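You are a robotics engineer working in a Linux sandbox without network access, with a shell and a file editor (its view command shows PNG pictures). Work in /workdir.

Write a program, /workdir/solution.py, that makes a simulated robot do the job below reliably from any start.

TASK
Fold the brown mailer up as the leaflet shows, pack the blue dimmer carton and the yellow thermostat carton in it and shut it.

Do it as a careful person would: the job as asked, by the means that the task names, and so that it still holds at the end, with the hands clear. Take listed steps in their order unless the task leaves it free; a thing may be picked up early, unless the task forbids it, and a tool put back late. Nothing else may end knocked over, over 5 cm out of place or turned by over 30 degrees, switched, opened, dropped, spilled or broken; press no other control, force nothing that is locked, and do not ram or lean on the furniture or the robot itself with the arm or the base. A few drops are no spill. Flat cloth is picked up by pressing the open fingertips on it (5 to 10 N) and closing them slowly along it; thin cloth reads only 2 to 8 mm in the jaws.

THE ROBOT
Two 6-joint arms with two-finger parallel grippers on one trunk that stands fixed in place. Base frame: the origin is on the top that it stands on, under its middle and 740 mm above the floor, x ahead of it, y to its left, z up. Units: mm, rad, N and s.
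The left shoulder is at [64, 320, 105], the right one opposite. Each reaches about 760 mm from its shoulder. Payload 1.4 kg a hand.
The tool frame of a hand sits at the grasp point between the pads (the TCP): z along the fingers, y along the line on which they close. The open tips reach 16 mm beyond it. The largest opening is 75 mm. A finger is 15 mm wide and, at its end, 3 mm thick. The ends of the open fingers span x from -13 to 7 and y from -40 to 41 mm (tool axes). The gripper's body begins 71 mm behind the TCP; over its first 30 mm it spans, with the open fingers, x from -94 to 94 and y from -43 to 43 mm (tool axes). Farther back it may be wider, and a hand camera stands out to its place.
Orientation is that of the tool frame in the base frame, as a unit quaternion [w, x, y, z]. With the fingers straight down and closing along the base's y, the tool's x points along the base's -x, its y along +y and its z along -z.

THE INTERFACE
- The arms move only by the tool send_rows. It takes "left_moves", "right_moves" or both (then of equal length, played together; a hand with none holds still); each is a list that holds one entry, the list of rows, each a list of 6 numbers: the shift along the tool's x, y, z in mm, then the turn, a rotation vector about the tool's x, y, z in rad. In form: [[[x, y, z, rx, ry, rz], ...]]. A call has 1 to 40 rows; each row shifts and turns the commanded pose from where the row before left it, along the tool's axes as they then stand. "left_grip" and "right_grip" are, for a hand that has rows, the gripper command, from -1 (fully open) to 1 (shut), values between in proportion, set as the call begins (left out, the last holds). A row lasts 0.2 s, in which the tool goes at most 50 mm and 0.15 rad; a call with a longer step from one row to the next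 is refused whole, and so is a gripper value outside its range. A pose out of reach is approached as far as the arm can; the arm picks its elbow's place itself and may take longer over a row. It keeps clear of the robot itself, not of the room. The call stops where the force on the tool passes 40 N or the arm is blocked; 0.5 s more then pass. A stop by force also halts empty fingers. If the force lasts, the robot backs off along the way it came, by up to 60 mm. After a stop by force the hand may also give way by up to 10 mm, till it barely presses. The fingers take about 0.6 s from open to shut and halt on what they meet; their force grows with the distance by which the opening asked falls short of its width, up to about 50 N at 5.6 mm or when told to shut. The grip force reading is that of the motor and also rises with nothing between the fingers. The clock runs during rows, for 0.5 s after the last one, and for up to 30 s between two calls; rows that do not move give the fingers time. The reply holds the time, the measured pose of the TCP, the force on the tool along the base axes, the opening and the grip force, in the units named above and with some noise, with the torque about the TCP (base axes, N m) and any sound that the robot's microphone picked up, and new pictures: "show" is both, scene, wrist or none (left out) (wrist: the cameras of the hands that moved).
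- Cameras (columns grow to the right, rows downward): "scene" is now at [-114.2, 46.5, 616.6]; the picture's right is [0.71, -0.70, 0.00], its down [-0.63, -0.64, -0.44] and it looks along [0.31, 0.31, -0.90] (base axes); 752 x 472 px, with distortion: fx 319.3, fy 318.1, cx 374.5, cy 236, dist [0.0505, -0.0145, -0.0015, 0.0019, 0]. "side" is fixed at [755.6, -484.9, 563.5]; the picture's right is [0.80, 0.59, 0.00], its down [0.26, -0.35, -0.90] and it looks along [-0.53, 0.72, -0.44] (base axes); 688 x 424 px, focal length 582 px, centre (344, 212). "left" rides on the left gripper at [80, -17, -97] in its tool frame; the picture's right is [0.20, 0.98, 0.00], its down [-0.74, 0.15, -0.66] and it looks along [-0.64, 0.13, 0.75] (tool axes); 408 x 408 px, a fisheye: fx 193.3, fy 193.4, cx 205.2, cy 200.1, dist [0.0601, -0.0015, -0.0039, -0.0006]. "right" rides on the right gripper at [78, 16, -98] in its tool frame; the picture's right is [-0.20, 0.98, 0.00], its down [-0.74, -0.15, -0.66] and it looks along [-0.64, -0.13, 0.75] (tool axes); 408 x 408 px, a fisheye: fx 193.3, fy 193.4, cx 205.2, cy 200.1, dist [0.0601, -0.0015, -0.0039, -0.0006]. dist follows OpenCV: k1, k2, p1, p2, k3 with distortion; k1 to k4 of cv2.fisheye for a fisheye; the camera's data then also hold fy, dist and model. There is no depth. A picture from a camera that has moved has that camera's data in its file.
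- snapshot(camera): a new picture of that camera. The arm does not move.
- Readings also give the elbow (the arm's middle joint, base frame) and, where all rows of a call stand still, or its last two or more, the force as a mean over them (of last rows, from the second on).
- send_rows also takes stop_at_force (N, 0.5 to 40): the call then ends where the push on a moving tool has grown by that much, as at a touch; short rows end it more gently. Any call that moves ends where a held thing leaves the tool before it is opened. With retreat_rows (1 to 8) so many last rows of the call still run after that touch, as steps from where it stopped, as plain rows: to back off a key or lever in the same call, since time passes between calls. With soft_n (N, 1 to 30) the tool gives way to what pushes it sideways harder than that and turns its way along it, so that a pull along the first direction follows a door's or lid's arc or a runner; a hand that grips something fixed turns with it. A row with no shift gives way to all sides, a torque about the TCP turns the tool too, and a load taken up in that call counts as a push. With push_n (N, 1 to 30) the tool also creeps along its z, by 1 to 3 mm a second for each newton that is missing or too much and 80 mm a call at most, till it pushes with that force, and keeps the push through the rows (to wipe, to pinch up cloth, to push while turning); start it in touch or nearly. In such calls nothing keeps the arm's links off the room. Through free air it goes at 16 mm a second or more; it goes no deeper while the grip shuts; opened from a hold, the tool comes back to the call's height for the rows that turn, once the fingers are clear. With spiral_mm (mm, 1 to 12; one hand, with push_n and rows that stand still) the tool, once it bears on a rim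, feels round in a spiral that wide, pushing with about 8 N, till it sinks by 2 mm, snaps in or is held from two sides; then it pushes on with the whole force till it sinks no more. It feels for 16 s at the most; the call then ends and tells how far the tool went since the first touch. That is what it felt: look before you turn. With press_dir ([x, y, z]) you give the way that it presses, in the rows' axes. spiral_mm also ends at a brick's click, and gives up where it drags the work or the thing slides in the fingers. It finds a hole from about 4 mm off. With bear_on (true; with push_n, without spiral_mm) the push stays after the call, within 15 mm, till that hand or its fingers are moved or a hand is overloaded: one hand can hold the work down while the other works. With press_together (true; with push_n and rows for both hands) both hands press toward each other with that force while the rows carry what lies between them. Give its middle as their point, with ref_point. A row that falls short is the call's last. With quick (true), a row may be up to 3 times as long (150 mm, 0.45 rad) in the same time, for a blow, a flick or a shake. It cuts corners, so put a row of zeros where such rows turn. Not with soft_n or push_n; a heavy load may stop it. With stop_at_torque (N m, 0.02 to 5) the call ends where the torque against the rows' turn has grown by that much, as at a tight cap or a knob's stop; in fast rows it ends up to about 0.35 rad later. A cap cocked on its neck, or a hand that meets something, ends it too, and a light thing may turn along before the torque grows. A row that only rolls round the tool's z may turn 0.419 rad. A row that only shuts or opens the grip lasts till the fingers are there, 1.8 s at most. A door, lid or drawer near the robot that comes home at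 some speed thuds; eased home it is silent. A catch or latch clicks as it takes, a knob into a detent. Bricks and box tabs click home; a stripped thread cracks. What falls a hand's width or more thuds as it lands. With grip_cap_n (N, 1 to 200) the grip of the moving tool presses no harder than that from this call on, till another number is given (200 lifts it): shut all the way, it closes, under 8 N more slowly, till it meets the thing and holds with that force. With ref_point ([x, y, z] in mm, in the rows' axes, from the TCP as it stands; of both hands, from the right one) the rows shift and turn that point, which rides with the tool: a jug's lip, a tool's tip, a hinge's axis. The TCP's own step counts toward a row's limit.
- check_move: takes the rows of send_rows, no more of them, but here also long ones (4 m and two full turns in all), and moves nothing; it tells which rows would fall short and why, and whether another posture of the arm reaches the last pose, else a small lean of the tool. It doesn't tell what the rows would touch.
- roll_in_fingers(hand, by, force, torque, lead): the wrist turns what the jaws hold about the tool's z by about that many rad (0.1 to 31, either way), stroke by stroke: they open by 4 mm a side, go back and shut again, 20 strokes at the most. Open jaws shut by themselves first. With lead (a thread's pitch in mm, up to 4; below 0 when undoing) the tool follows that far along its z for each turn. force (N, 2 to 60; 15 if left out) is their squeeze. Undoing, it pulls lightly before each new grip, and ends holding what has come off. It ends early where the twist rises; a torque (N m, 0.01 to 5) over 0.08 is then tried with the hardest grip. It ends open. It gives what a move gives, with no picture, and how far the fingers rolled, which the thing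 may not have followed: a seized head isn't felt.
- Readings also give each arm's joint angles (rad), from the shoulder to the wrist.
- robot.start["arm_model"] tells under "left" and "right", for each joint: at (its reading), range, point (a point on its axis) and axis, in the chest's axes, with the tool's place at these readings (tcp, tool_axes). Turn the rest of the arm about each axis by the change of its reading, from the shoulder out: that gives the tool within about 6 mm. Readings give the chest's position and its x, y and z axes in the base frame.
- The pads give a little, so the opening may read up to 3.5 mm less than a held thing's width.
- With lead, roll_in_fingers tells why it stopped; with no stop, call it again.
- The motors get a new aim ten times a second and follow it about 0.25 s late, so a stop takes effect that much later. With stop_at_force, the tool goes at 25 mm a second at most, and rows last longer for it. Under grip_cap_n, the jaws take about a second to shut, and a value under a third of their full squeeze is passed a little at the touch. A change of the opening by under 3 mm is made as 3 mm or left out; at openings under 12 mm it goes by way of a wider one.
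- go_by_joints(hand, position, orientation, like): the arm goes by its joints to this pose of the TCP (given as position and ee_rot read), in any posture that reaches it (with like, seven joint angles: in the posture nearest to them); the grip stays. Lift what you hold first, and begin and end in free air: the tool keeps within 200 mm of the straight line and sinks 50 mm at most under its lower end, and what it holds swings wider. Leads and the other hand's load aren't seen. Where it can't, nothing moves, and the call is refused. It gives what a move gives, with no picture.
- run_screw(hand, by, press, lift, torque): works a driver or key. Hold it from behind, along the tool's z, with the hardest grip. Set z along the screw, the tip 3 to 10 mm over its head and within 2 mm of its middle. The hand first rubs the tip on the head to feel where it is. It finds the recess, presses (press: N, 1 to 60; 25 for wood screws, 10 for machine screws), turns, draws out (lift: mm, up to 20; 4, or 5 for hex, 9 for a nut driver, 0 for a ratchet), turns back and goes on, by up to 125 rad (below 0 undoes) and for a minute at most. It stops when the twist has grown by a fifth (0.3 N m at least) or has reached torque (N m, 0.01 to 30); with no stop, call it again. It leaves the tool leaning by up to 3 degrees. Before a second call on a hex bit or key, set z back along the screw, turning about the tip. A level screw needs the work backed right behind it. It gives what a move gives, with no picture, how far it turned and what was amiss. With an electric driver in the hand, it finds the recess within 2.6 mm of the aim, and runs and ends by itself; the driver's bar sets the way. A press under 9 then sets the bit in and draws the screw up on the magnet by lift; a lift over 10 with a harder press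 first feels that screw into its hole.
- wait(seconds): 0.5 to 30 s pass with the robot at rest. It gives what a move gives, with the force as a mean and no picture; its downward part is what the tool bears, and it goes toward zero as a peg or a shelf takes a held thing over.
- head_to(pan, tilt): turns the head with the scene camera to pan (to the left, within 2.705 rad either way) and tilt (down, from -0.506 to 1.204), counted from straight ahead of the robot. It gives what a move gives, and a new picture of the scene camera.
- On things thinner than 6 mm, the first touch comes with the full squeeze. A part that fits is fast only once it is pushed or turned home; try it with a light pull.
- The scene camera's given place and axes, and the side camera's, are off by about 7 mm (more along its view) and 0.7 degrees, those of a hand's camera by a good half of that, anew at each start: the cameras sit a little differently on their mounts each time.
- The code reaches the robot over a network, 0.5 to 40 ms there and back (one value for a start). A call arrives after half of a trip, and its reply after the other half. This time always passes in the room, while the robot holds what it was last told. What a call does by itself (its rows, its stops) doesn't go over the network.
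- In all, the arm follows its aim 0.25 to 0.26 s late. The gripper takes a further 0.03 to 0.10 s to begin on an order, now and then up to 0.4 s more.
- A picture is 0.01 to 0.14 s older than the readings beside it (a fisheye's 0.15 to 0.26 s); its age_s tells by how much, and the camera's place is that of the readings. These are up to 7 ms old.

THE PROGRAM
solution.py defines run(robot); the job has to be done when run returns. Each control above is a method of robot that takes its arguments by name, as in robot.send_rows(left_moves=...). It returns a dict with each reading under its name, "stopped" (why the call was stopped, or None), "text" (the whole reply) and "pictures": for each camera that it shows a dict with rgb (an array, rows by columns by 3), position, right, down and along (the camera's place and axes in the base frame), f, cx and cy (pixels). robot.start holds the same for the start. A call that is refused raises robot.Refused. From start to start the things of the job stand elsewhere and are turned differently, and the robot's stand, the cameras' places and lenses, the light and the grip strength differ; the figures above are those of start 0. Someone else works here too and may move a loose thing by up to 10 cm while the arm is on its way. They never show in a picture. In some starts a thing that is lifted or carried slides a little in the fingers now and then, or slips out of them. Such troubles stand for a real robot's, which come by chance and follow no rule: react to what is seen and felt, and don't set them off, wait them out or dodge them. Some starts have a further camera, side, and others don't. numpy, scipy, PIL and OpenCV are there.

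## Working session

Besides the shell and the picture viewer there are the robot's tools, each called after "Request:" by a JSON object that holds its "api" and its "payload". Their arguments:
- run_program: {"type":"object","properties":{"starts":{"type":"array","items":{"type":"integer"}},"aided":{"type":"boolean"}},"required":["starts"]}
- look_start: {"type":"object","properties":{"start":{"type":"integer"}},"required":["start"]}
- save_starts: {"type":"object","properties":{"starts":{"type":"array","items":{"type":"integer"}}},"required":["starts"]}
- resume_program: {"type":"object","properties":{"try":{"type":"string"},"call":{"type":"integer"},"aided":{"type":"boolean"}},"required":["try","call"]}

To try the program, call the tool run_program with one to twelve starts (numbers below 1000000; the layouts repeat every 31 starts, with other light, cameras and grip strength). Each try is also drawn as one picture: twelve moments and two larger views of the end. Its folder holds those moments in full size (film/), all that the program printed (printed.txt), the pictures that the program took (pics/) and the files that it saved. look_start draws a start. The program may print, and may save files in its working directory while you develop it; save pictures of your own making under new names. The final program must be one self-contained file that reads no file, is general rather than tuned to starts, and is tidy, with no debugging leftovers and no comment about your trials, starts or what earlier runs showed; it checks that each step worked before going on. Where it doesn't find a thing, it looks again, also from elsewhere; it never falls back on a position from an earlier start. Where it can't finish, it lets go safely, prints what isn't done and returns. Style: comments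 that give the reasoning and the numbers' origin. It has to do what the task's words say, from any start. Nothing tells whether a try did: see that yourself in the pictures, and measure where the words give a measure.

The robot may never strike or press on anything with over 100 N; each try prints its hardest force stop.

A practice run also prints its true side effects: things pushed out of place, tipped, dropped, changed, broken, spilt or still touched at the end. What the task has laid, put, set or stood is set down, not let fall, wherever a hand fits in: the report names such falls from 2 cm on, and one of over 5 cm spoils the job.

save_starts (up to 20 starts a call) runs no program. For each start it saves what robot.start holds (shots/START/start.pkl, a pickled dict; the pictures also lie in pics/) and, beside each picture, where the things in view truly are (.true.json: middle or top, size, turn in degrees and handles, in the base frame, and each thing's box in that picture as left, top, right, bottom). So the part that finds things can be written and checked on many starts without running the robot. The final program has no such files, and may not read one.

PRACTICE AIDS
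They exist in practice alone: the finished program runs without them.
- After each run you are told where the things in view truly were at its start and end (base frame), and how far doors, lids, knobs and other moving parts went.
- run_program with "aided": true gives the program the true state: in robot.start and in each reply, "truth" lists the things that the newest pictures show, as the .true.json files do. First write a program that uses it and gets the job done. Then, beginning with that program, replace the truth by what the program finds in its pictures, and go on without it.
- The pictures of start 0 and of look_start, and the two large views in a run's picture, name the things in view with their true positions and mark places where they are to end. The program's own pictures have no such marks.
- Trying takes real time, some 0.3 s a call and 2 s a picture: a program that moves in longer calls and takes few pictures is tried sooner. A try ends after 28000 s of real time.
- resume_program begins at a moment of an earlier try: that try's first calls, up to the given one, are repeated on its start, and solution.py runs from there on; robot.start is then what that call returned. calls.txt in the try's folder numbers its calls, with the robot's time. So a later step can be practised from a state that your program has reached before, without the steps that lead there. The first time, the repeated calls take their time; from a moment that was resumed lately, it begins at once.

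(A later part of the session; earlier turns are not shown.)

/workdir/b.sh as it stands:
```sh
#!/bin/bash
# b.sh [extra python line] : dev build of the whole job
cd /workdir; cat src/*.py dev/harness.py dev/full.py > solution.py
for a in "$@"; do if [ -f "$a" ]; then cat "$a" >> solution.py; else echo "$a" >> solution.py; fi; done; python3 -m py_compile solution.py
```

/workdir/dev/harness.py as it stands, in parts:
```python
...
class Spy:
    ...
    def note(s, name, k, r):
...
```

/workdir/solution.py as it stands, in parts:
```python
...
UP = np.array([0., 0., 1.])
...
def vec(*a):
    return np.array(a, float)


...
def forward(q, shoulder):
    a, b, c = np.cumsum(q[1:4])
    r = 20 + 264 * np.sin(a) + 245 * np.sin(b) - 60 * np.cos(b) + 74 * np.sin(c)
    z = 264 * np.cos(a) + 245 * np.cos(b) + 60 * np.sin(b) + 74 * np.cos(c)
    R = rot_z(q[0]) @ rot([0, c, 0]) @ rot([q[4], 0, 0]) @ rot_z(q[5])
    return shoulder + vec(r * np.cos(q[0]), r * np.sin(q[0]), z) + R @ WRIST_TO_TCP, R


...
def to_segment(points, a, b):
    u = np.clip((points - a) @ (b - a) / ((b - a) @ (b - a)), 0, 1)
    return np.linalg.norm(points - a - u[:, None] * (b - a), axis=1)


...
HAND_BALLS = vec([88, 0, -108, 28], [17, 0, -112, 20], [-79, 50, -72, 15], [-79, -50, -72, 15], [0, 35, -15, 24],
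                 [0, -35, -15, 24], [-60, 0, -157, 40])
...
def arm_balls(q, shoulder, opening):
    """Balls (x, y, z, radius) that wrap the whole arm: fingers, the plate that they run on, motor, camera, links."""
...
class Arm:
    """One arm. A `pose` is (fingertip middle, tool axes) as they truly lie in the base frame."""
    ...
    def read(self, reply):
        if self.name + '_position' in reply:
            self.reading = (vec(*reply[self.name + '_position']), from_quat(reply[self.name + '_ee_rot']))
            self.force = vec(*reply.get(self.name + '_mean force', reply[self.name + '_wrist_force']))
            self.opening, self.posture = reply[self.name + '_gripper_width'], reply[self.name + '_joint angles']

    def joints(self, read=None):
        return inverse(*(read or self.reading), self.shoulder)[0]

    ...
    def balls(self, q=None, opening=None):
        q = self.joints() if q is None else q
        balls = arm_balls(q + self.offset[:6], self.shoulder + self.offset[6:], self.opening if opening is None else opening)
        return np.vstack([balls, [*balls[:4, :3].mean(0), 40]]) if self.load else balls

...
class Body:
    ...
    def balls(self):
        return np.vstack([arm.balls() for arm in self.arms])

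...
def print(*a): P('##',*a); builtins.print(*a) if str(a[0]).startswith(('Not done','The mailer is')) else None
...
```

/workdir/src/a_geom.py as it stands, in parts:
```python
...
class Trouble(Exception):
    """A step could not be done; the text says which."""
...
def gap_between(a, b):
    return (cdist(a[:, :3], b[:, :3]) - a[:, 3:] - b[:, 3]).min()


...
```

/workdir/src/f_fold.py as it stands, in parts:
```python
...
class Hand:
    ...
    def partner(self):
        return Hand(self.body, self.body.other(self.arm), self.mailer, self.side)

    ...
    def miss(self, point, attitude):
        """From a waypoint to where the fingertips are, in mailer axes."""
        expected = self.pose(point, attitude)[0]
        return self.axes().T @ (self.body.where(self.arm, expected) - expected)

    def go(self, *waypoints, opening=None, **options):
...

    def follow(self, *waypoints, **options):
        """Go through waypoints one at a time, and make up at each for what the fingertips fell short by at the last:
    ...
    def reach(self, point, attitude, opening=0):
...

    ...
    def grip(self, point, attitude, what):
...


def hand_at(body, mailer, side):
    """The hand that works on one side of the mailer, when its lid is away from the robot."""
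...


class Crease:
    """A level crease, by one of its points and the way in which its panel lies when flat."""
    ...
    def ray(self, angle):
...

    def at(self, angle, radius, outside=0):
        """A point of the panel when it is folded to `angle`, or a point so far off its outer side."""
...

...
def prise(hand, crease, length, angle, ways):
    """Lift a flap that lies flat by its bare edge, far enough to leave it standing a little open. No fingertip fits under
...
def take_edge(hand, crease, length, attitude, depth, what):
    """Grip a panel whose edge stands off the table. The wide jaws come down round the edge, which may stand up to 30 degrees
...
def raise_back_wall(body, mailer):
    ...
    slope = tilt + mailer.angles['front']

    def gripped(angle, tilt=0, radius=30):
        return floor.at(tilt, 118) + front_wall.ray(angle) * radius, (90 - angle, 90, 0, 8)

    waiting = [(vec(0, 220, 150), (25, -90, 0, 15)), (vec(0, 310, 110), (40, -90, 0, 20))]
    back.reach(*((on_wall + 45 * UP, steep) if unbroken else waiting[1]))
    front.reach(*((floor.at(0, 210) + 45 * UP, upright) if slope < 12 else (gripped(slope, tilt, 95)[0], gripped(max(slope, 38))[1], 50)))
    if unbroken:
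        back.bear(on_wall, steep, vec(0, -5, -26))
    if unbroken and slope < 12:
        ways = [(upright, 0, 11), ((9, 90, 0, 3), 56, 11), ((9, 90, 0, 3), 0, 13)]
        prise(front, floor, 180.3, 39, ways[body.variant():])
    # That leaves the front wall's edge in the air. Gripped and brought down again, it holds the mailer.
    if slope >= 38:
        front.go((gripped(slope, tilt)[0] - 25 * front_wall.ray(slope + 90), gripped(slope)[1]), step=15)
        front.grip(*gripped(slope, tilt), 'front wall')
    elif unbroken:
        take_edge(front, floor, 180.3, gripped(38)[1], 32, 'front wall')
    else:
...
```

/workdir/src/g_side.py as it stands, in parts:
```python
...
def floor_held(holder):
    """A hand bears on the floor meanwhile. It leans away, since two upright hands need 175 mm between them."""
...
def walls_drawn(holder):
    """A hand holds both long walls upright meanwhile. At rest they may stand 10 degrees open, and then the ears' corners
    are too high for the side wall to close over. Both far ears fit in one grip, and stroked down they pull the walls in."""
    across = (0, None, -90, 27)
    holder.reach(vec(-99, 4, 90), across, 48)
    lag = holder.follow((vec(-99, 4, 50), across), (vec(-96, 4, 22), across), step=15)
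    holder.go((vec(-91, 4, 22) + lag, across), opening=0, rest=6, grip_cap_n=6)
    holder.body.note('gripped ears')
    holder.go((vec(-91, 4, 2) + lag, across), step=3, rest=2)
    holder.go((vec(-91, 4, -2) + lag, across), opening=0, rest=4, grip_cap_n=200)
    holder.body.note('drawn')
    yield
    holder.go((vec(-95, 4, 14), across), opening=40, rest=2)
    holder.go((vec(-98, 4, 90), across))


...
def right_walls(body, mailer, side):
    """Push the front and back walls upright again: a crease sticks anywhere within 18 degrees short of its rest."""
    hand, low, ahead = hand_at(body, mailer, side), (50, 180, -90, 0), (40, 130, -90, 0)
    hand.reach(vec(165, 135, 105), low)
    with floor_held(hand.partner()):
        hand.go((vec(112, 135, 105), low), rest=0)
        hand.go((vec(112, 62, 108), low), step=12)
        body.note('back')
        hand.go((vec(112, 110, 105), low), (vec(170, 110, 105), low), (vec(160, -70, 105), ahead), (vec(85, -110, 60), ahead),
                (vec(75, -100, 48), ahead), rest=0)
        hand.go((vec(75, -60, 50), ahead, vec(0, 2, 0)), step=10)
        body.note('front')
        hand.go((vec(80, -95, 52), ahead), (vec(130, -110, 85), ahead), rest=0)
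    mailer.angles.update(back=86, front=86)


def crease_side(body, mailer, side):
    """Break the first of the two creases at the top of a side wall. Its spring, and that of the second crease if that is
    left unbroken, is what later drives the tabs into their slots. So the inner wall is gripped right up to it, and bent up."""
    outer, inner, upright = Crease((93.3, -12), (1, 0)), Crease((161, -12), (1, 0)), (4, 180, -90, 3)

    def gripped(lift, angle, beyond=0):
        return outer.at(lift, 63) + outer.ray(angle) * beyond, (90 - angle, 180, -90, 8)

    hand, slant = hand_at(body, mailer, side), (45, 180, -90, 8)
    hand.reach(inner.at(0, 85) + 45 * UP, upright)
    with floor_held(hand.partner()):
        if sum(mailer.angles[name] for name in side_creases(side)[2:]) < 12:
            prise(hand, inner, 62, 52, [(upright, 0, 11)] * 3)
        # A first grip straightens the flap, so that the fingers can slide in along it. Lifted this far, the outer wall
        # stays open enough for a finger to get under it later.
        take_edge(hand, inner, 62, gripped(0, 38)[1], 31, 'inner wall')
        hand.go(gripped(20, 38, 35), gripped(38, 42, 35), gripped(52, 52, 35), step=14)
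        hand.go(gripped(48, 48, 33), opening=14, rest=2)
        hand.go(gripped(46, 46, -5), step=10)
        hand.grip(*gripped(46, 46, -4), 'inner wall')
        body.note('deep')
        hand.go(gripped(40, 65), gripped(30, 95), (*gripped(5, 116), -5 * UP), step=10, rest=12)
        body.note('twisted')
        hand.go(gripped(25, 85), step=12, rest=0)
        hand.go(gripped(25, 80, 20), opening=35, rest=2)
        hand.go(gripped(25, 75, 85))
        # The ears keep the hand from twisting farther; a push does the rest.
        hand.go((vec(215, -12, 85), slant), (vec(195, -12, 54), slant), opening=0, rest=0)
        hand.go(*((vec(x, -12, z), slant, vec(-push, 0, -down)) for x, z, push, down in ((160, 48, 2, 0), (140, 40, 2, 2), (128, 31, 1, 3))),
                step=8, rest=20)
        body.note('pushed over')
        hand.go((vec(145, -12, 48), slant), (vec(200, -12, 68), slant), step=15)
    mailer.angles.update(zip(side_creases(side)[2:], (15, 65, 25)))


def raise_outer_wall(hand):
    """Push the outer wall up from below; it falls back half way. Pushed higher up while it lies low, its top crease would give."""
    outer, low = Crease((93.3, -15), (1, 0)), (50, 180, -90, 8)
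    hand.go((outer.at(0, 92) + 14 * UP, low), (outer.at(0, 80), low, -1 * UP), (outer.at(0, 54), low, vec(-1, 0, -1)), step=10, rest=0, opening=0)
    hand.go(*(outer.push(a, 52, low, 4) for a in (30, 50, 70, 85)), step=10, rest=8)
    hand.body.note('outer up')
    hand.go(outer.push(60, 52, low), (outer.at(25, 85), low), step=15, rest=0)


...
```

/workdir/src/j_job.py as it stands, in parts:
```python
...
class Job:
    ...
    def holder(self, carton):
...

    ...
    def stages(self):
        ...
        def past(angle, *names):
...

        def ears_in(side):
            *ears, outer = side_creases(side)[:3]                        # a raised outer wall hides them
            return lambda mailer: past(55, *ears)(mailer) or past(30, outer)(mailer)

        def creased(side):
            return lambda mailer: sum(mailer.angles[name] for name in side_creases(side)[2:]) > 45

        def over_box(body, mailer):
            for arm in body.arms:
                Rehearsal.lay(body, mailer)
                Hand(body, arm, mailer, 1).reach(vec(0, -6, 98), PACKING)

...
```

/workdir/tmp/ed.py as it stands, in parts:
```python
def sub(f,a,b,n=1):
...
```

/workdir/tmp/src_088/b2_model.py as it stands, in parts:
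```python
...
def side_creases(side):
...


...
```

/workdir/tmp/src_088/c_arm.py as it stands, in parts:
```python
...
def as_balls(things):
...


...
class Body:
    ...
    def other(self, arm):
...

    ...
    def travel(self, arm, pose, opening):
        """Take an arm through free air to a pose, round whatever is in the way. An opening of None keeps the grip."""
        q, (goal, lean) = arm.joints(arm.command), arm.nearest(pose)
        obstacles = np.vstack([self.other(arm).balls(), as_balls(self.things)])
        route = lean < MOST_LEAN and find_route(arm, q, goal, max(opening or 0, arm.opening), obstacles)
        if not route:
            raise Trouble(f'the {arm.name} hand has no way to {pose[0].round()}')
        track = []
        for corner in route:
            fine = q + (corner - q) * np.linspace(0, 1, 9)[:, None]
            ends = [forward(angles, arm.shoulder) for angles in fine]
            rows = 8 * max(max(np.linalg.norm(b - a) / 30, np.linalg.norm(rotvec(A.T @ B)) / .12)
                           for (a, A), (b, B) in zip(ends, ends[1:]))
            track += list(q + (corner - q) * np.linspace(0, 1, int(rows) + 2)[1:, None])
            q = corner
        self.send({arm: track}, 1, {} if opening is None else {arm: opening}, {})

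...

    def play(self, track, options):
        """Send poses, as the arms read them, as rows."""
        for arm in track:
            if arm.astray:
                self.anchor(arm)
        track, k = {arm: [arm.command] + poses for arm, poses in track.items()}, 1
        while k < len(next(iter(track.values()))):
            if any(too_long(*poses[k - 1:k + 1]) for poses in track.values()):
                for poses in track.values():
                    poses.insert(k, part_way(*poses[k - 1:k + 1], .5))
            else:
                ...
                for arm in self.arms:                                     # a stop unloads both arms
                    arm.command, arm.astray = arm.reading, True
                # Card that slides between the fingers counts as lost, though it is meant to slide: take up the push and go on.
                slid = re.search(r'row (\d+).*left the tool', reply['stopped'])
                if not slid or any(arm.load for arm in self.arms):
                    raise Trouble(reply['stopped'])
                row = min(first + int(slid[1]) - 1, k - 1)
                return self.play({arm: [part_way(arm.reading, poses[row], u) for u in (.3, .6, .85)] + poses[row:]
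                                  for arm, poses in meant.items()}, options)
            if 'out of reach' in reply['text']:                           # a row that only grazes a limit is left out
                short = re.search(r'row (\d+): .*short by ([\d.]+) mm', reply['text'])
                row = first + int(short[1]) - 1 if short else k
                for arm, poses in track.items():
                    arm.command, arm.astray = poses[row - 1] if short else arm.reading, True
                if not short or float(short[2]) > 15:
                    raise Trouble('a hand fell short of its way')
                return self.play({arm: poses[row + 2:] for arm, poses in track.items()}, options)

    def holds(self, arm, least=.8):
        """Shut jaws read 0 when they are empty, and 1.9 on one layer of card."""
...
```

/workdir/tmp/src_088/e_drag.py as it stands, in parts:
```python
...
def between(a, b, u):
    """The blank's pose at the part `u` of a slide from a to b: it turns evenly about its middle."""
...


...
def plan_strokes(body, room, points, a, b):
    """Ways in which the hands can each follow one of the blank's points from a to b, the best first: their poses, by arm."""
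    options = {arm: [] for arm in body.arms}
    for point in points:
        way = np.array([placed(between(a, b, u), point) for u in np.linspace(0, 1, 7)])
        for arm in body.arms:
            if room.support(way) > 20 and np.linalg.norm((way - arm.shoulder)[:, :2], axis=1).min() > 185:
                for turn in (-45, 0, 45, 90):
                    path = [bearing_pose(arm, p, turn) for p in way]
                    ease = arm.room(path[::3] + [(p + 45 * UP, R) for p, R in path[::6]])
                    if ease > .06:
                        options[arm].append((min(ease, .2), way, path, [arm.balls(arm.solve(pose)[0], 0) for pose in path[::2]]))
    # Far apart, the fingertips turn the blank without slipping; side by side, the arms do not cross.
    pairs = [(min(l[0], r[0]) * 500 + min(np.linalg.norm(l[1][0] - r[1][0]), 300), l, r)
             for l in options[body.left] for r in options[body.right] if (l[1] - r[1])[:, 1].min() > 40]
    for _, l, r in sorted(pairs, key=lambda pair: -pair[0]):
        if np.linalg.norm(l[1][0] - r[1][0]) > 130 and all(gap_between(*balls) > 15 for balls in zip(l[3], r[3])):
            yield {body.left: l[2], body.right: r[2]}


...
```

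```bash
cd /workdir; cat tmp/t4.py; for s in 31 38 14 46 39 2 23 35 34 42 56 5; do echo "-- $s"; grep "out of reach\|efused" runs/091_start$s/out.txt | head -4 | cut -c1-330; done
```

```text
import sys,pickle,os,glob; sys.path.insert(0,'/workdir'); os.chdir('/workdir/tmp')
from solution import *
import builtins; print=builtins.print
st=pickle.load(open('../shots/0/start.pkl','rb')); A={n:Arm(n,st) for n in('left','right')}
def parts(q,shoulder):
    p,R=forward(q,shoulder); balls,out=HAND_BALLS[:,:3]@R.T+p,vec(np.cos(q[0]),np.sin(q[0]),0); pivot=shoulder+20*out; elbow=pivot+264*(np.sin(q[1])*out+np.cos(q[1])*UP)
    rods=((shoulder-105*UP,pivot,58),(pivot,elbow,45),(vec(25,0,0),vec(-181,0,612),50))
    G=np.array([to_segment(balls,a,b)-HAND_BALLS[:,3]-r for a,b,r in rods]); i,j=np.unravel_index(G.argmin(),G.shape); return round(G.min()),int(i),int(j)
def gap(off):
    for n,a in A.items(): a.offset=off[n]
    B=[a.balls(a.joints(a.command)) for a in A.values()]; D=cdist(B[0][:,:3],B[1][:,:3])-B[0][:,3:]-B[1][:,3]; i,j=np.unravel_index(D.argmin(),D.shape); return round(D.min()),int(i),int(j)
for d in sorted(glob.glob(f'../runs/{sys.argv[1]}_*')):
    L=pickle.load(open(d+'/log.pkl','rb')); best={}
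    for e in L[1:]:
        if not e['cmd'] or e['name'] not in('send_rows','go_by_joints'): continue
        for n,a in A.items(): a.read(e['reply']); a.command=e['cmd'][n][0]
        g=gap({n:np.zeros(9) for n in A}); gt=gap({n:e['cmd'][n][1] for n in A})
        bad='meet' in e['reply']['text']; tag=e['tag'][:15]
        if e['name']=='go_by_joints' and prevbad: print('   ',d[-7:],e['n'],tag,'last good: read',g,'true',gt,'own',[parts(a.joints(a.command),a.shoulder) for a in A.values()],prevbad)
        prevbad=bad and e['reply']['text'].split('would meet')[1][:17]
        if not bad and g[0]<25: best[tag]=min(best.get(tag,(99,)),(*g,gt[0]))
    print(d[-7:],' '.join(f'{k}{v}' for k,v in best.items()).replace(', ',','))
-- 31
  !! call 33 : right hand out of reach, approached as far as the arm can: row 7 (row 7: the arm would meet the other arm; short by 13.0 mm and 0.087 rad)
  !! call 35 : right hand out of reach, approached as far as the arm can: row 1 (row 1: the arm would meet the other arm; short by 5.0 mm and 0.035 rad)
  !! call 37 : right hand out of reach, approached as far as the arm can: row 1 (row 1: the arm would meet the other arm; short by 13.0 mm and 0.087 rad)
  !! call 39 : right hand out of reach, approached as far as the arm can: row 1 (row 1: the arm would meet the other arm; short by 6.0 mm and 0.035 rad)
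-- 38
  !! call 30 : left hand out of reach, approached as far as the arm can: row 29 (row 29: the arm would meet the other arm; short by 16.0 mm and 0.035 rad)
  !! call 38 : right hand out of reach, approached as far as the arm can: row 5 (row 5: the arm would meet the other arm; short by 13.0 mm and 0.0 rad)
-- 14
  !! call 29 : right hand out of reach, approached as far as the arm can: row 4 (row 4: the arm would meet the robot's body; short by 5.0 mm and 0.0 rad)
  !! call 31 : right hand out of reach, approached as far as the arm can: row 1 (row 1: the arm would meet the robot's body; short by 5.0 mm and 0.0 rad)
  !! call 33 : right hand out of reach, approached as far as the arm can: row 1 (row 1: the arm would meet the robot's body; short by 4.0 mm and 0.0 rad)
  !! call 35 : right hand out of reach, approached as far as the arm can: row 1 (row 1: the arm would meet the robot's body; short by 11.0 mm and 0.0 rad)
-- 46
  !! call 61 : right hand out of reach, approached as far as the arm can: row 10 (row 10: the arm would meet the robot's body; short by 4.0 mm and 0.017 rad)
-- 39
  !! call 139 fold the left ears in: left hand out of reach, approached as far as the arm can: row 5 (row 5: the arm would meet the robot's body; short by 6.0 mm and 0.0 rad)
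-- 2
-- 23
-- 35
-- 34
-- 42
-- 56
-- 5
  !! call 128 raise the back wall: left hand out of reach, approached as far as the arm can: row 1 (row 1: the arm can't take that pose from this posture; short by 0.0 mm and 0.07 rad)
```

```bash
cd /workdir; sed -n 132,150p src/a_geom.py; cat dev/harness.py | head -80
```

```text
def arm_balls(q, shoulder, opening):
    """Balls (x, y, z, radius) that wrap the whole arm: fingers, the plate that they run on, motor, camera, links."""
    p, R = forward(q, shoulder)
    w, camera = opening / 2, -17 * np.sign(shoulder[1])
    half = vec([0, w + 1, 9, 7], [-7, w + 3, -8, 12], [-14, w + 5, -32, 18], [-10, w + 8, -56, 18], [-48, w + 5, -50, 16],
               [-80, 33, -82, 18], [-44, 33, -84, 18], [-8, 33, -84, 18], [-78, 10, -72, 18])
    hand = np.vstack([np.stack([half, half * [1, -1, 1, 1]], 1).reshape(-1, 4), [-44, 0, -120, 32], [-44, 0, -162, 34],
                      [10, camera * .4, -118, 12], [35, camera * .6, -114, 12], [60, camera * .8, -110, 12],
                      [86, camera, -104, 17]])
    out = vec(np.cos(q[0]), np.sin(q[0]), 0)
    upper, fore, last = (np.sin(a) * out + np.cos(a) * UP for a in np.cumsum(q[1:4]))
    wrist = p - R @ WRIST_TO_TCP
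    links = [wrist - 74 * last - u * fore for u in np.linspace(0, 245, 8)] + [wrist + 58 * np.cross(last, np.cross(UP, out))]
    links += [shoulder + 20 * out + u * upper for u in np.linspace(0, 264, 7)]
    links.append(links[-1] - 45 * fore)                                # the forearm's housing stands out behind the elbow
    return np.vstack([np.c_[hand[:, :3] @ R.T + p, hand[:, 3]], np.c_[links, np.repeat([36, 45], [8, 9])]])


def gap_between(a, b):

# ================================================================== DEV HARNESS
import pickle, time, traceback
np.set_printoptions(precision=1, suppress=True, linewidth=220)
_OUT = open('out.txt', 'w')
import builtins
def P(*a): builtins.print(*a, file=_OUT, flush=True)
class Spy:
    def __init__(s, robot):
        s._r = robot; s.start = robot.start; s.Refused = robot.Refused; s.T = {}; s.log = []; s.n = 0; s.t = 0; s.body = None; s.tag = ''
        s.note('start', {}, robot.start)
    def note(s, name, k, r):
        s.t = r.get('t', s.t)
        if r.get('truth'):
            s.T = {t['name'].replace('brown mailer ', ''): t for t in r['truth']}
            if 'brown mailer' in s.T: s.M = s.T['brown mailer']
        cm = {a.name: (a.command, a.offset.copy(), a.mount) for a in s.body.arms} if s.body else None
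        s.log.append(dict(n=s.n, name=name, tag=s.tag, args={a: b for a, b in k.items() if 'moves' not in a}, reply=dict(r), cmd=cm))
        if r.get('stopped') or 'out of reach' in r.get('text', ''):
            P(f'  !! call {s.n} {s.tag}:', (r.get('stopped') or [l for l in r['text'].split('\n') if 'reach' in l][0])[:260])
        for l in r.get('text', '').split('\n'):
            if any(w in l for w in ('sound', 'click', 'heard', 'thud')): P(f'  ~~ call {s.n} {s.tag}:', l[:160])
    def __getattr__(s, name):
        def f(**k):
            r = getattr(s._r, name)(**k); s.n += 1; s.note(name, k, r); return r
        return f
    def pose(s): return vec(*s.M['centre'][:2], s.M['yaw'] * RAD)
    def ang(s, n): return s.T[n]['now'] if n in s.T else float('nan')
    def hinges(s):
        sh = lambda n: ''.join(w[0] for w in n.split())
        return ' '.join(f"{sh(n)}={v['now']:.0f}" for n, v in sorted(s.T.items()) if abs(v.get('now', 0)) > 1.5)
    def rep(s, tag, *arms):
        t = f'{s.n} {tag}:'
        if hasattr(s, 'M'):
            m = s.pose(); Rm = rot_z(m[2]); c = vec(m[0], m[1], 0)
            for a in arms:
                p = a.pose()[0]
                t += f" {a.name[0]} {Rm.T @ (p - c)} e{Rm.T @ (p - a.aim()[0])} F{Rm.T @ a.force} w{a.opening:.0f}"
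            t += f" | M{s.M['centre'][:2]} {s.M['yaw']} t{s.M['tilt']} " + s.hinges()
        P(t)
def main(f):
    def run(robot):
        spy = Spy(robot); t0 = time.process_time()
        try: f(spy)
        except Exception as e: P('EXC', ' < '.join(f'{f.name}:{f.lineno}' for f in traceback.extract_tb(e.__traceback__)[:0:-1]), repr(e)[:200])
        P(f'calls {spy.n} t {spy.t} cpu {time.process_time() - t0:.0f}', time.strftime('%H:%M:%S'))
        pickle.dump(spy.log, open('log.pkl', 'wb'))
    return run
```

```bash
cd /workdir; cat > tmp/t7.py <<'E'
# the refused poses: gaps by the model
import sys,pickle,os,glob; sys.path.insert(0,'/workdir'); os.chdir('/workdir/tmp')
from solution import *
import builtins; print=builtins.print
st=pickle.load(open('../shots/0/start.pkl','rb')); A={n:Arm(n,st) for n in('left','right')}
def parts(q,shoulder):
    p,R=forward(q,shoulder); balls,out=HAND_BALLS[:,:3]@R.T+p,vec(np.cos(q[0]),np.sin(q[0]),0); pivot=shoulder+20*out; elbow=pivot+264*(np.sin(q[1])*out+np.cos(q[1])*UP)
    rods=((shoulder-105*UP,pivot,58),(pivot,elbow,45),(vec(25,0,0),vec(-181,0,612),50))
    G=np.array([to_segment(balls,a,b)-HAND_BALLS[:,3]-r for a,b,r in rods]); i,j=np.unravel_index(G.argmin(),G.shape); return round(G.min()),int(i),int(j)
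def gap(off):
    for n,a in A.items(): a.offset=off[n]
    B=[a.balls(a.joints(a.command)) for a in A.values()]; D=cdist(B[0][:,:3],B[1][:,:3])-B[0][:,3:]-B[1][:,3]; i,j=np.unravel_index(D.argmin(),D.shape); return round(D.min()),int(i),int(j)
for d in sorted(glob.glob(f'../runs/{sys.argv[1]}_*')):
    if not os.path.exists(d+'/log.pkl'): continue
    L=pickle.load(open(d+'/log.pkl','rb')); c=0
    for e0,e in zip(L[1:],L[2:]):
        if not e['cmd'] or 'would meet' not in e0['reply']['text']: continue
        c+=1
        if c>3: break
        for n,a in A.items(): a.read(e['reply']); a.command=e['cmd'][n][0]
        if e['name']!='go_by_joints':
            for n,a in A.items(): a.command=a.reading
        print(d[-7:],e0['n'],e0['tag'][:12],e0['reply']['text'].split('would meet')[1][:32],'read',gap({n:np.zeros(9) for n in A}),'true',gap({n:e['cmd'][n][1] for n in A}),'own',[parts(a.joints(a.command),a.shoulder) for a in A.values()],[(a.command[0].round(),a.joints(a.command).round(2),a.opening) for a in A.values()])
E
python3 tmp/t7.py 091 | sed 's/array//g' | cut -c1-340
```

```text
start14 29   the robot's body; short by 5.0  read (17, 35, 32) true (15, 35, 32) own [(97, 0, 0), (68, 2, 4)] [(([322., 281.,  18.]), ([ 0.1,  0.1,  2.2,  0.8,  0.1, -0.7]), 0.0), (([ 94., 159.,  20.]), ([ 1.6,  0.6,  1.4,  0.8, -0. , -0.7]), 0.0)]
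start14 31   the robot's body; short by 5.0  read (17, 35, 32) true (15, 35, 32) own [(97, 0, 0), (68, 2, 4)] [(([322., 281.,  18.]), ([ 0.1,  0.1,  2.2,  0.8,  0.1, -0.7]), 0.0), (([ 94., 159.,  20.]), ([ 1.6,  0.6,  1.4,  0.8, -0. , -0.7]), 0.0)]
start14 33   the robot's body; short by 4.0  read (17, 35, 32) true (15, 35, 32) own [(97, 0, 0), (68, 2, 4)] [(([322., 281.,  18.]), ([ 0.1,  0.1,  2.2,  0.8,  0.1, -0.7]), 0.0), (([ 94., 159.,  20.]), ([ 1.6,  0.6,  1.4,  0.8, -0. , -0.7]), 0.0)]
start31 33   the other arm; short by 13.0 mm read (14, 19, 32) true (25, 19, 32) own [(129, 1, 0), (84, 0, 4)] [(([320.,  -1.,  65.]), ([-0.8,  0.6,  1.3,  1.1,  0. ,  0. ]), 0.0), (([ 220., -156.,   95.]), ([ 0.9,  0. ,  1.9,  1.4,  0. , -1.1]), 0.0)]
start31 35   the other arm; short by 5.0 mm  read (14, 19, 32) true (25, 19, 32) own [(129, 1, 0), (84, 0, 4)] [(([320.,  -1.,  65.]), ([-0.8,  0.6,  1.3,  1.1,  0. ,  0. ]), 0.0), (([ 220., -156.,   95.]), ([ 0.9,  0. ,  1.9,  1.4,  0. , -1.1]), 0.0)]
start31 37   the other arm; short by 13.0 mm read (14, 19, 32) true (25, 19, 32) own [(129, 1, 0), (84, 0, 4)] [(([320.,  -1.,  65.]), ([-0.8,  0.6,  1.3,  1.1,  0. ,  0. ]), 0.0), (([ 220., -156.,   95.]), ([ 0.9,  0. ,  1.9,  1.4,  0. , -1.1]), 0.0)]
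start38 30   the other arm; short by 16.0 mm read (10, 26, 24) true (20, 26, 24) own [(214, 1, 0), (113, 2, 2)] [(([388.,   5.,   1.]), ([-0.8,  0.7,  1.4,  0.8,  0. ,  0.7]), 0.0), (([247., -85.,  15.]), ([ 1. ,  0.4,  1.8,  1.2, -0. , -1.4]), 0.0)]
start38 38   the other arm; short by 13.0 mm read (256, 36, 32) true (260, 36, 32) own [(90, 0, 5), (133, 2, 2)] [(([196., 470., 126.]), ([ 0.8, -0.3,  2. ,  1.2,  0. ,  0.8]), 74.8), (([260., -72.,  68.]), ([ 1. ,  0.3,  1.7,  1.4, -0. , -1.5]), 19.9)]
start39 139 fold the lef  the robot's body; short by 6.0  read (207, 11, 32) true (209, 1, 14) own [(6, 0, 0), (85, 2, 0)] [(([208., 166.,  31.]), ([-0.6, -0.9,  2.9,  0.4,  0.1, -0.6]), 0.0), (([238., -99., -23.]), ([0.7, 0.1, 2.3, 0.5, 0. , 0.8]), 0.0)]
start46 61   the robot's body; short by 4.0  read (418, 35, 6) true (423, 34, 6) own [(47, 1, 0), (3, 0, 0)] [(([224., 400., 127.]), ([ 0.4, -0.3,  2.1,  1.2, -0. ,  0.4]), 75.0), (([ 238., -180.,   91.]), ([ 0.6, -1.1,  2.8,  0.5,  0.1,  0.5]), 75.0)]
```

```bash
cd /workdir; cat > tmp/t8.py <<'E'
import sys,pickle,os,glob; sys.path.insert(0,'/workdir'); os.chdir('/workdir/tmp')
from solution import *
import builtins; print=builtins.print
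st=pickle.load(open('../shots/0/start.pkl','rb')); A={n:Arm(n,st) for n in('left','right')}
def parts(q,shoulder):
    p,R=forward(q,shoulder); balls,out=HAND_BALLS[:,:3]@R.T+p,vec(np.cos(q[0]),np.sin(q[0]),0); pivot=shoulder+20*out; elbow=pivot+264*(np.sin(q[1])*out+np.cos(q[1])*UP)
    rods=((shoulder-105*UP,pivot,58),(pivot,elbow,45),(vec(25,0,0),vec(-181,0,612),50))
    return np.array([to_segment(balls,a,b)-HAND_BALLS[:,3]-r for a,b,r in rods])
cls=lambda i:'finger' if i<10 else 'plate' if i<18 else 'motor' if i<20 else 'cam' if i<24 else 'fore' if i<32 else 'w5' if i==32 else 'upper'
best={}; own={}
for d in sorted(glob.glob('../runs/08[48]_*')+glob.glob('../runs/091_*')):
    if not os.path.exists(d+'/log.pkl'): continue
    L=pickle.load(open(d+'/log.pkl','rb'))
    for e in L[1:600]:
        if not e['cmd'] or e['name']!='send_rows' or 'reach' in e['reply']['text'] or e['reply']['stopped']: continue
        for n,a in A.items(): a.read(e['reply']); a.command=e['cmd'][n][0]
        Q=[a.joints(a.command) for a in A.values()]
        B=[arm_balls(q,a.shoulder,a.opening) for q,a in zip(Q,A.values())]; D=cdist(B[0][:,:3],B[1][:,:3])-B[0][:,3:]-B[1][:,3]
        if D.min()<30:
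            i,j=np.unravel_index(D.argmin(),D.shape); best.setdefault(tuple(sorted((cls(i),cls(j)))),[]).append((round(D.min()),e['tag'][:9]))
        for q,a in zip(Q,A.values()):
            G=parts(q,a.shoulder)
            if G.min()<14: own.setdefault(tuple(map(int,np.unravel_index(G.argmin(),G.shape))),[]).append((round(G.min()),e['tag'][:9]))
for k,v in {**best,**own}.items(): print(k,len(v),sorted(set(v))[:9])
E
python3 tmp/t8.py
```

```text
('cam', 'w5') 82 [(-8, 'raise the'), (-4, 'raise the'), (-3, 'raise the'), (-2, 'raise the'), (-1, 'raise the'), (0, 'raise the'), (2, 'raise the'), (3, 'raise the'), (5, 'raise the')]
('plate', 'w5') 27 [(-3, ''), (0, ''), (11, 'crease th'), (13, 'crease th'), (14, 'crease th'), (15, 'crease th'), (19, 'crease th'), (23, 'crease th'), (26, 'roll the ')]
('w5', 'w5') 669 [(-5, 'roll the '), (-4, 'roll the '), (-3, 'roll the '), (-2, ''), (-2, 'roll the '), (-1, 'crease th'), (-1, 'roll the '), (0, 'roll the '), (1, '')]
('cam', 'plate') 23 [(7, ''), (8, ''), (10, ''), (11, ''), (12, ''), (15, ''), (16, ''), (17, ''), (18, '')]
('plate', 'plate') 1 [(25, '')]
('motor', 'w5') 9 [(10, ''), (11, ''), (28, '')]
('upper', 'w5') 15 [(15, ''), (16, ''), (17, ''), (18, ''), (20, ''), (21, ''), (25, ''), (26, ''), (27, '')]
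('fore', 'fore') 2 [(18, '')]
(0, 0) 812 [(-7, 'fold the '), (-6, 'fold the '), (-6, 'roll the '), (-5, 'fold the '), (-5, 'roll the '), (-4, 'fold the '), (-4, 'roll the '), (-3, 'fold the '), (-3, 'raise the')]
(0, 4) 4 [(8, ''), (14, '')]
(2, 0) 95 [(-2, 'fold the '), (0, 'raise the'), (5, 'raise the'), (5, 'right the'), (6, 'fold the '), (6, 'raise the'), (7, 'fold the '), (9, 'raise the'), (10, 'raise the')]
(0, 1) 16 [(7, 'fold the '), (11, 'fold the '), (13, 'fold the '), (14, 'fold the ')]
(2, 5) 1 [(11, '')]
(1, 0) 10 [(-2, 'raise the'), (1, 'raise the'), (5, 'raise the'), (8, 'raise the'), (9, 'raise the'), (10, 'crease th'), (11, 'raise the')]
(0, 6) 4 [(7, 'fold the '), (9, 'fold the '), (13, 'fold the '), (13, 'raise the')]
```

```bash
cd /workdir; cp -r src tmp/src_091; cat > tmp/e1.py <<'E'
import sys; sys.path.insert(0,'/workdir/tmp')
from ed import *
C='src/c_arm.py'
sub(C,'''    def play(self, track, options):
        """Send poses, as the arms read them, as rows."""
''','''    def play(self, track, options, tries=5):
        """Send poses, as the arms read them, as rows."""
        if not tries:
            raise Trouble('a hand does not get on')
''')
sub(C,'''for arm, poses in meant.items()}, options)''','''for arm, poses in meant.items()}, options, tries - 1)''')
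sub(C,'''for arm, poses in track.items()}, options)

    def holds''','''for arm, poses in track.items()}, options, tries - 1)

    def holds''')
sub(C,'''np.vstack([self.other(arm).balls(), as_balls(self.things)])''','''np.vstack([self.other(arm).balls() + (0, 0, 0, 12), as_balls(self.things)])''')
sub('src/e_drag.py','gap_between(*balls) > 15 for','gap_between(*balls) > 30 for')
G='src/g_side.py'
between(G,'''    hand, slant = hand_at(body, mailer, side), (45, 180, -90, 8)
''','''        body.note('deep')''','''    hand, slant, names = hand_at(body, mailer, side), (45, 180, -90, 8), side_creases(side)[2:]
    lifted = mailer.angles[names[0]] > 14                             # by an earlier try
    hand.reach(*((*gripped(30, 42, 100), 66) if lifted else (inner.at(0, 85) + 45 * UP, upright)))
    with floor_held(hand.partner()):
        if not lifted:
            if sum(mailer.angles[name] for name in names) < 12:
                prise(hand, inner, 62, 52, [(upright, 0, 11)] * 3)
            # Lifted this far, the outer wall stays 15 to 32 degrees open, so that a finger can get under it, now and later.
            take_edge(hand, inner, 62, gripped(0, 38)[1], 31, 'inner wall')
            hand.go(gripped(20, 38, 35), gripped(40, 44, 35), gripped(67, 67, 35), step=14, rest=10)
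            hand.go(gripped(45, 50, 35), gripped(30, 42, 35), step=14, rest=0)
        # The flap now stands by itself, and the jaws open so wide that they slide in without touching it: it would buckle.
        deep = gripped(30, 42, -3)
        for _ in range(2):
            hand.go(gripped(30, 42, 33), opening=60, rest=2)
            hand.go(deep, step=10)
            body.note('slid in')
            hand.grip(*deep, 'inner wall')
            if hand.miss(*deep) @ outer.ray(42) < 6:                  # else the fingertips end short of the second crease
                break
            hand.go(deep, opening=60, rest=2)
        else:
            raise Trouble('the fingers do not get in along the side wall')
''')
sub(G,"gripped(40, 65), gripped(30, 95), (*gripped(5, 116), -5 * UP)","gripped(32, 68), gripped(26, 95), (*gripped(5, 116), -5 * UP)")
sub(G,"mailer.angles.update(zip(side_creases(side)[2:], (15, 65, 25)))","mailer.angles.update(zip(names, (20, 68, 15)))")
sub(G,'''    """Push the outer wall up from below; it falls back half way. Pushed higher up while it lies low, its top crease would give."""
''','''    """Push the outer wall up from below; it falls back half way. Pushed higher up while it lies low, its top crease would give.
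    The fingertips keep off the table on their way in, where they would dig in."""
''')
sub(G,"hand.go((outer.at(0, 92) + 14 * UP, low), (outer.at(0, 80), low, -1 * UP), (outer.at(0, 54), low, vec(-1, 0, -1)), step=10, rest=0, opening=0)",
"hand.go(*((outer.at(0, radius) + z * UP, low) for radius, z in ((92, 14), (78, 6), (55, 6))), step=10, rest=0, opening=0)")
sub(G,'''    holder.reach(vec(-99, 4, 90), across, 48)
    lag = holder.follow((vec(-99, 4, 50), across), (vec(-96, 4, 22), across), step=15)
''','''    holder.reach(vec(-90, 4, 115), across, 20)
    holder.go((vec(-90, 4, 74), across), step=15, rest=0)             # the jaws open only inside the far side's inner wall
    holder.go((vec(-99, 4, 72), across), opening=48, rest=1)
    lag = holder.follow((vec(-99, 4, 50), across), (vec(-96, 4, 22), across), step=15)
''')
sub(G,"(vec(170, 110, 105), low), (vec(160, -70, 105), ahead)","(vec(170, 110, 115), low), (vec(160, -80, 115), ahead)")
J='src/j_job.py'
between(J,'''        def ears_in(side):''','''        def over_box''','''        def creased(side):
            return lambda mailer: sum(mailer.angles[name] for name in side_creases(side)[2:]) > 72

        def ears_in(side):                                               # once the side wall is creased, it hides them
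            return lambda mailer: past(55, *side_creases(side)[:2])(mailer) or creased(side)(mailer)

''')
F='src/f_fold.py'
between(F,'''    if unbroken and slope < 12:
        ways''','''    if unbroken:
        back.go((on_wall, steep), (on_wall + 60''','''    if unbroken and slope < 12:                                       # the pad of an open finger holds best
        prise(front, floor, 180.3, 39, [((9, 90, 0, 3), opening, push) for opening, push in ((56, 11), (56, 14), (0, 13))])
    # That leaves the front wall's edge in the air. Gripped and brought down again, it holds the mailer.
    # If its own crease has been bent, the floor will not rise with its edge, and is lifted by that grip.
    stiff = unbroken and mailer.angles['front'] < 12
    if slope >= 38:
        front.go((gripped(slope, tilt)[0] - 25 * front_wall.ray(slope + 90), gripped(slope)[1]), step=15)
        front.grip(*gripped(slope, tilt), 'front wall')
    elif stiff:
        take_edge(front, floor, 180.3, gripped(38)[1], 32, 'front wall')
    else:
        take_edge(front, Crease(floor.at(tilt, 118)[:2], (0, -1), floor.at(tilt, 118)[2]), 62.3, gripped(38)[1], 32, 'front wall')
    tilts = (38, 25, 12) if stiff else (14, 28, 42, 28, 14) if unbroken else (tilt * .66, tilt * .33)
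    front.go(*(gripped(40, tilt) for tilt in (*tilts, 0)), (*gripped(40), -5 * UP), step=12)
''')
E
cat tmp/ed.py; python3 tmp/e1.py; sed -i '/variant/d' dev/full.py; sed -i '/^def _variant/d' dev/full.py; tail -5 dev/full.py; sed -n '/^def raise_back_wall/,/^    # The back wall has no free/p' src/f_fold.py
```

```text
def sub(f,a,b,n=1):
    f='/workdir/src/'+f.removesuffix('.py')+'.py'; s=open(f).read(); assert a in s,(f,a); open(f,'w').write(s.replace(a,b,n))
def between(f,a,b,new):
    f='/workdir/src/'+f.removesuffix('.py')+'.py'; s=open(f).read(); i=s.index(a); j=s.index(b,i) if b else len(s); open(f,'w').write(s[:i]+new+s[j:])
Body.note=_note; Rehearsal.note=lambda *a:None
_Job=Job
class Job(_Job):
    def __init__(s,r): P('wall',time.strftime('%H:%M:%S')); assert time.time()<LATEST; super().__init__(r); r.job=s; r.body=s.body
run=main(run)
def raise_back_wall(body, mailer):
    """Stand the back wall up, and leave the front wall a little open."""
    side = lid_side(mailer)
    front, back = (Hand(body, arm, mailer, side) for arm in body.arms[::side])
    floor, front_wall, back_wall = Crease((-52, 59), (0, -1)), Crease((-52, -59), (0, -1)), Crease((-15, 59), (0, 1))

    # The back wall's crease is broken first, by lifting the floor. A crease is weaker once it has been bent;
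    # lifted from the lid's end, the lid's own crease would give and the wall would never rise.
    on_wall, steep, upright = vec(-20, 92, 4), (15, -90, 0, 8), (4, 90, 0, 3)
    unbroken = mailer.angles['back'] < 28                             # else an earlier try has got farther
    tilt = mailer.angles['back' if unbroken else 'floor']
    slope = tilt + mailer.angles['front']

    def gripped(angle, tilt=0, radius=30):
        return floor.at(tilt, 118) + front_wall.ray(angle) * radius, (90 - angle, 90, 0, 8)

    waiting = [(vec(0, 220, 150), (25, -90, 0, 15)), (vec(0, 310, 110), (40, -90, 0, 20))]
    back.reach(*((on_wall + 45 * UP, steep) if unbroken else waiting[1]))
    front.reach(*((floor.at(0, 210) + 45 * UP, upright) if slope < 12 else (gripped(slope, tilt, 95)[0], gripped(max(slope, 38))[1], 50)))
    if unbroken:
        back.bear(on_wall, steep, vec(0, -5, -26))
    if unbroken and slope < 12:
        ways = [(upright, 0, 11), ((9, 90, 0, 3), 56, 11), ((9, 90, 0, 3), 0, 13)]
        prise(front, floor, 180.3, 39, ways[body.variant():])
    # That leaves the front wall's edge in the air. Gripped and brought down again, it holds the mailer.
    if slope >= 38:
        front.go((gripped(slope, tilt)[0] - 25 * front_wall.ray(slope + 90), gripped(slope)[1]), step=15)
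        front.grip(*gripped(slope, tilt), 'front wall')
    elif unbroken:
        take_edge(front, floor, 180.3, gripped(38)[1], 32, 'front wall')
    else:
        take_edge(front, Crease(floor.at(tilt, 118)[:2], (0, -1), floor.at(tilt, 118)[2]), 62.3, gripped(38)[1], 32, 'front wall')
    tilts = (38, 25, 12) if unbroken else (tilt * .66, tilt * .33)
    front.go(*(gripped(40, tilt) for tilt in (*tilts, 0)), (*gripped(40), -5 * UP), step=12)
    if unbroken:
        back.go((on_wall, steep), (on_wall + 60 * UP, steep), *waiting)
    front.go((*gripped(55), vec(0, 8, -20)), step=10)
    body.note('held')

    # The back wall has no free edge: swung up by the tuck, it leaves room under the lid to push the wall itself.Traceback (most recent call last):
  File "/workdir/tmp/e1.py", line 4, in <module>
    sub(C,'''    def play(self, track, options):
    ~~~^^^^^^^^^^^^^^^^^^^^^^^^^^^^^^^^^^^^^^^^^
            """Send poses, as the arms read them, as rows."""
            ^^^^^^^^^^^^^^^^^^^^^^^^^^^^^^^^^^^^^^^^^^^^^^^^^
    ...<3 lines>...
                raise Trouble('a hand does not get on')
                ^^^^^^^^^^^^^^^^^^^^^^^^^^^^^^^^^^^^^^^
    ''')
    ^^^^
  File "/workdir/tmp/ed.py", line 2, in sub
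    f='/workdir/src/'+f.removesuffix('.py')+'.py'; s=open(f).read(); assert a in s,(f,a); open(f,'w').write(s.replace(a,b,n))
                                                     ~~~~^^^
FileNotFoundError: [Errno 2] No such file or directory: '/workdir/src/src/c_arm.py'
```

```bash
cd /workdir; sed -i "s#'src/#'#" tmp/e1.py; python3 tmp/e1.py && ./b.sh && export OMP_NUM_THREADS=1 OPENBLAS_NUM_THREADS=1 && (W=1 python3 tmp/dry.py 0 2 | grep -v "ideal\|^The mailer\|variant\|carry to\|why (0\.[0-5]\|^wall\|stroke from" | uniq -c | cut -c5-150); cat dev/mkres.py; grep -n "== .*crease" runs/091_start*/out.txt | cut -c1-90
```

```text
  1 ######## 0
  1    plan raise the back wall: here inf -> [255.  55. -16.] 0.59 cpu3
  1    plan raise the back wall: here 0.59 cpu9
  1    plan fold the left ears in: here inf -> [280. -20. -90.] 0.38 cpu11
  1    plan fold the right ears in: here inf -> [280.  40. -80.] 0.54 cpu13
  1    plan crease the left side wall: here inf -> [280.   0. -90.] 0.37 cpu14
  1    plan roll the left side wall over: here 0.73 -> [280. -40. -90.] 0.41 cpu15
  1    plan roll the right side wall over: here 0.74 -> [280.  40. -90.] 0.42 cpu17
  1    plan pack the blue dimmer carton: here 1.58 -> [235. -20. -90.] 0.47 cpu18
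  1    plan fold the wings and the tuck: here inf -> [250.  20. -80.] 0.97 cpu24
  1       why (0.76, 'move', 'lean / (12 * RAD))', 'left', 'fold_wings', 1862, '[234. 169. 135.]')
  1    plan lower the lid: here 0.97 -> [220.  40. -90.] 0.51 cpu26
  1 ## The mailer is folded, packed and shut.
  1 calls 429 t 979.4999999999997 cpu 28 04:15:54
  1 ######## 2
  1    plan raise the back wall: here inf -> [195.  35. -16.] 0.86 cpu6
  1       why (0.62, 'lay', '.75 - np.linalg.norm(c', '', 'strain', 2109, '')
  1    plan raise the back wall: here 0.99 cpu12
  1       why (0.72, 'lay', '.75 - np.linalg.norm(c', '', 'strain', 2109, '')
  1    plan raise the front wall: here 0.86 -> [195.  95. -16.] 0.60 cpu13
  1    plan fold the right ears in: here inf -> [ 295.    0. -100.] 0.38 cpu14
  1    plan fold the left ears in: here inf -> [310.   0. -90.] 0.34 cpu16
  1 ## The mailer is folded, packed and shut.
  1 calls 386 t 878.8000000000001 cpu 22 04:15:48
# mkres.py RUN:CALL ... -> tmp/res.py : states for resume_program
import sys,glob,pickle,zlib,base64
S={}
for a in sys.argv[1:]:
    r,n=a.split(':'); d=sorted(glob.glob(f'/workdir/runs/{r}*'))[-1]; st=pickle.load(open(f'{d}/state{n}.pkl','rb'))
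    t=float([l for l in open(d+'/calls.txt') if l.split()[0]==n][0].split()[1]); S[t]=st
open('/workdir/tmp/res.py','w').write(f'''
import zlib,base64
STATES=pickle.loads(zlib.decompress(base64.b64decode({base64.b64encode(zlib.compress(pickle.dumps(S)))!r})))
def _arm_init(s,name,start):
    s.name,s.side,s.load=name,1 if name=='right' else -1,None; s.shoulder=vec(60,-300*s.side,105); s.read(start)
Arm.__init__=_arm_init
def experiment(job,name): job.work()
def _resume(r):
    st=STATES[min(STATES,key=lambda t:abs(t-r.start['t']))]; r.n=st['n']; job=Job(r); b=job.body
    for a,(o,m,c) in zip(b.arms,st['arms']): a.offset,a.mount,a.given_mount,a.command=o,m,m,c
    b.head_shift=st['head']; job.room=Room.__new__(Room); vars(job.room).update(st['room'])
    for c,v in zip(job.cartons,st['cartons']): vars(c).update(v)
    m=Mailer.__new__(Mailer); vars(m).update(st['m']); job.know(m)
    try: experiment(job,st['step'])
    except Trouble as t: job.give_up(t)
def only(job,name,times=1):
    step=next(s for stage in job.stages() for s in stage if s.name==name)
    for _ in range(times):
        job.body.begin(step); job.perform(step.act)
        if step.done(job.mailer): break
run=main(_resume)
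''')
runs/091_start14/out.txt:50:== 270 t606 crease the right side wall #1
runs/091_start14/out.txt:54:== 301 t680 crease the left side wall #1
runs/091_start2/out.txt:59:== 358 t815 crease the right side wall #1
runs/091_start2/out.txt:65:== 389 t875 crease the left side wall #1
runs/091_start2/out.txt:69:== 420 t947 crease the right side wall #2
runs/091_start23/out.txt:45:== 211 t528 crease the left side wall #1
runs/091_start23/out.txt:49:== 242 t603 crease the right side wall #1
runs/091_start34/out.txt:37:== 205 t491 crease the left side wall #1
runs/091_start34/out.txt:45:== 244 t576 crease the left side wall #2
runs/091_start34/out.txt:51:== 278 t664 crease the right side wall #1
runs/091_start35/out.txt:37:== 208 t496 crease the left side wall #1
runs/091_start35/out.txt:43:== 248 t596 crease the right side wall #1
runs/091_start38/out.txt:36:== 198 t472 crease the left side wall #1
runs/091_start38/out.txt:43:== 231 t550 crease the left side wall #2
runs/091_start38/out.txt:47:== 261 t622 crease the right side wall #1
runs/091_start39/out.txt:42:== 235 t524 crease the left side wall #1
runs/091_start39/out.txt:46:== 266 t597 crease the right side wall #1
runs/091_start42/out.txt:37:== 205 t473 crease the right side wall #1
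runs/091_start42/out.txt:41:== 236 t545 crease the left side wall #1
runs/091_start46/out.txt:63:== 306 t794 crease the left side wall #1
runs/091_start46/out.txt:69:== 345 t895 crease the right side wall #1
runs/091_start56/out.txt:43:== 203 t491 crease the left side wall #1
runs/091_start56/out.txt:47:== 234 t564 crease the right side wall #1
```

```bash
cd /workdir; python3 dev/mkres.py 091_start42:205 091_start35:208 && ./b.sh tmp/res.py
```

```text
(no output)
```

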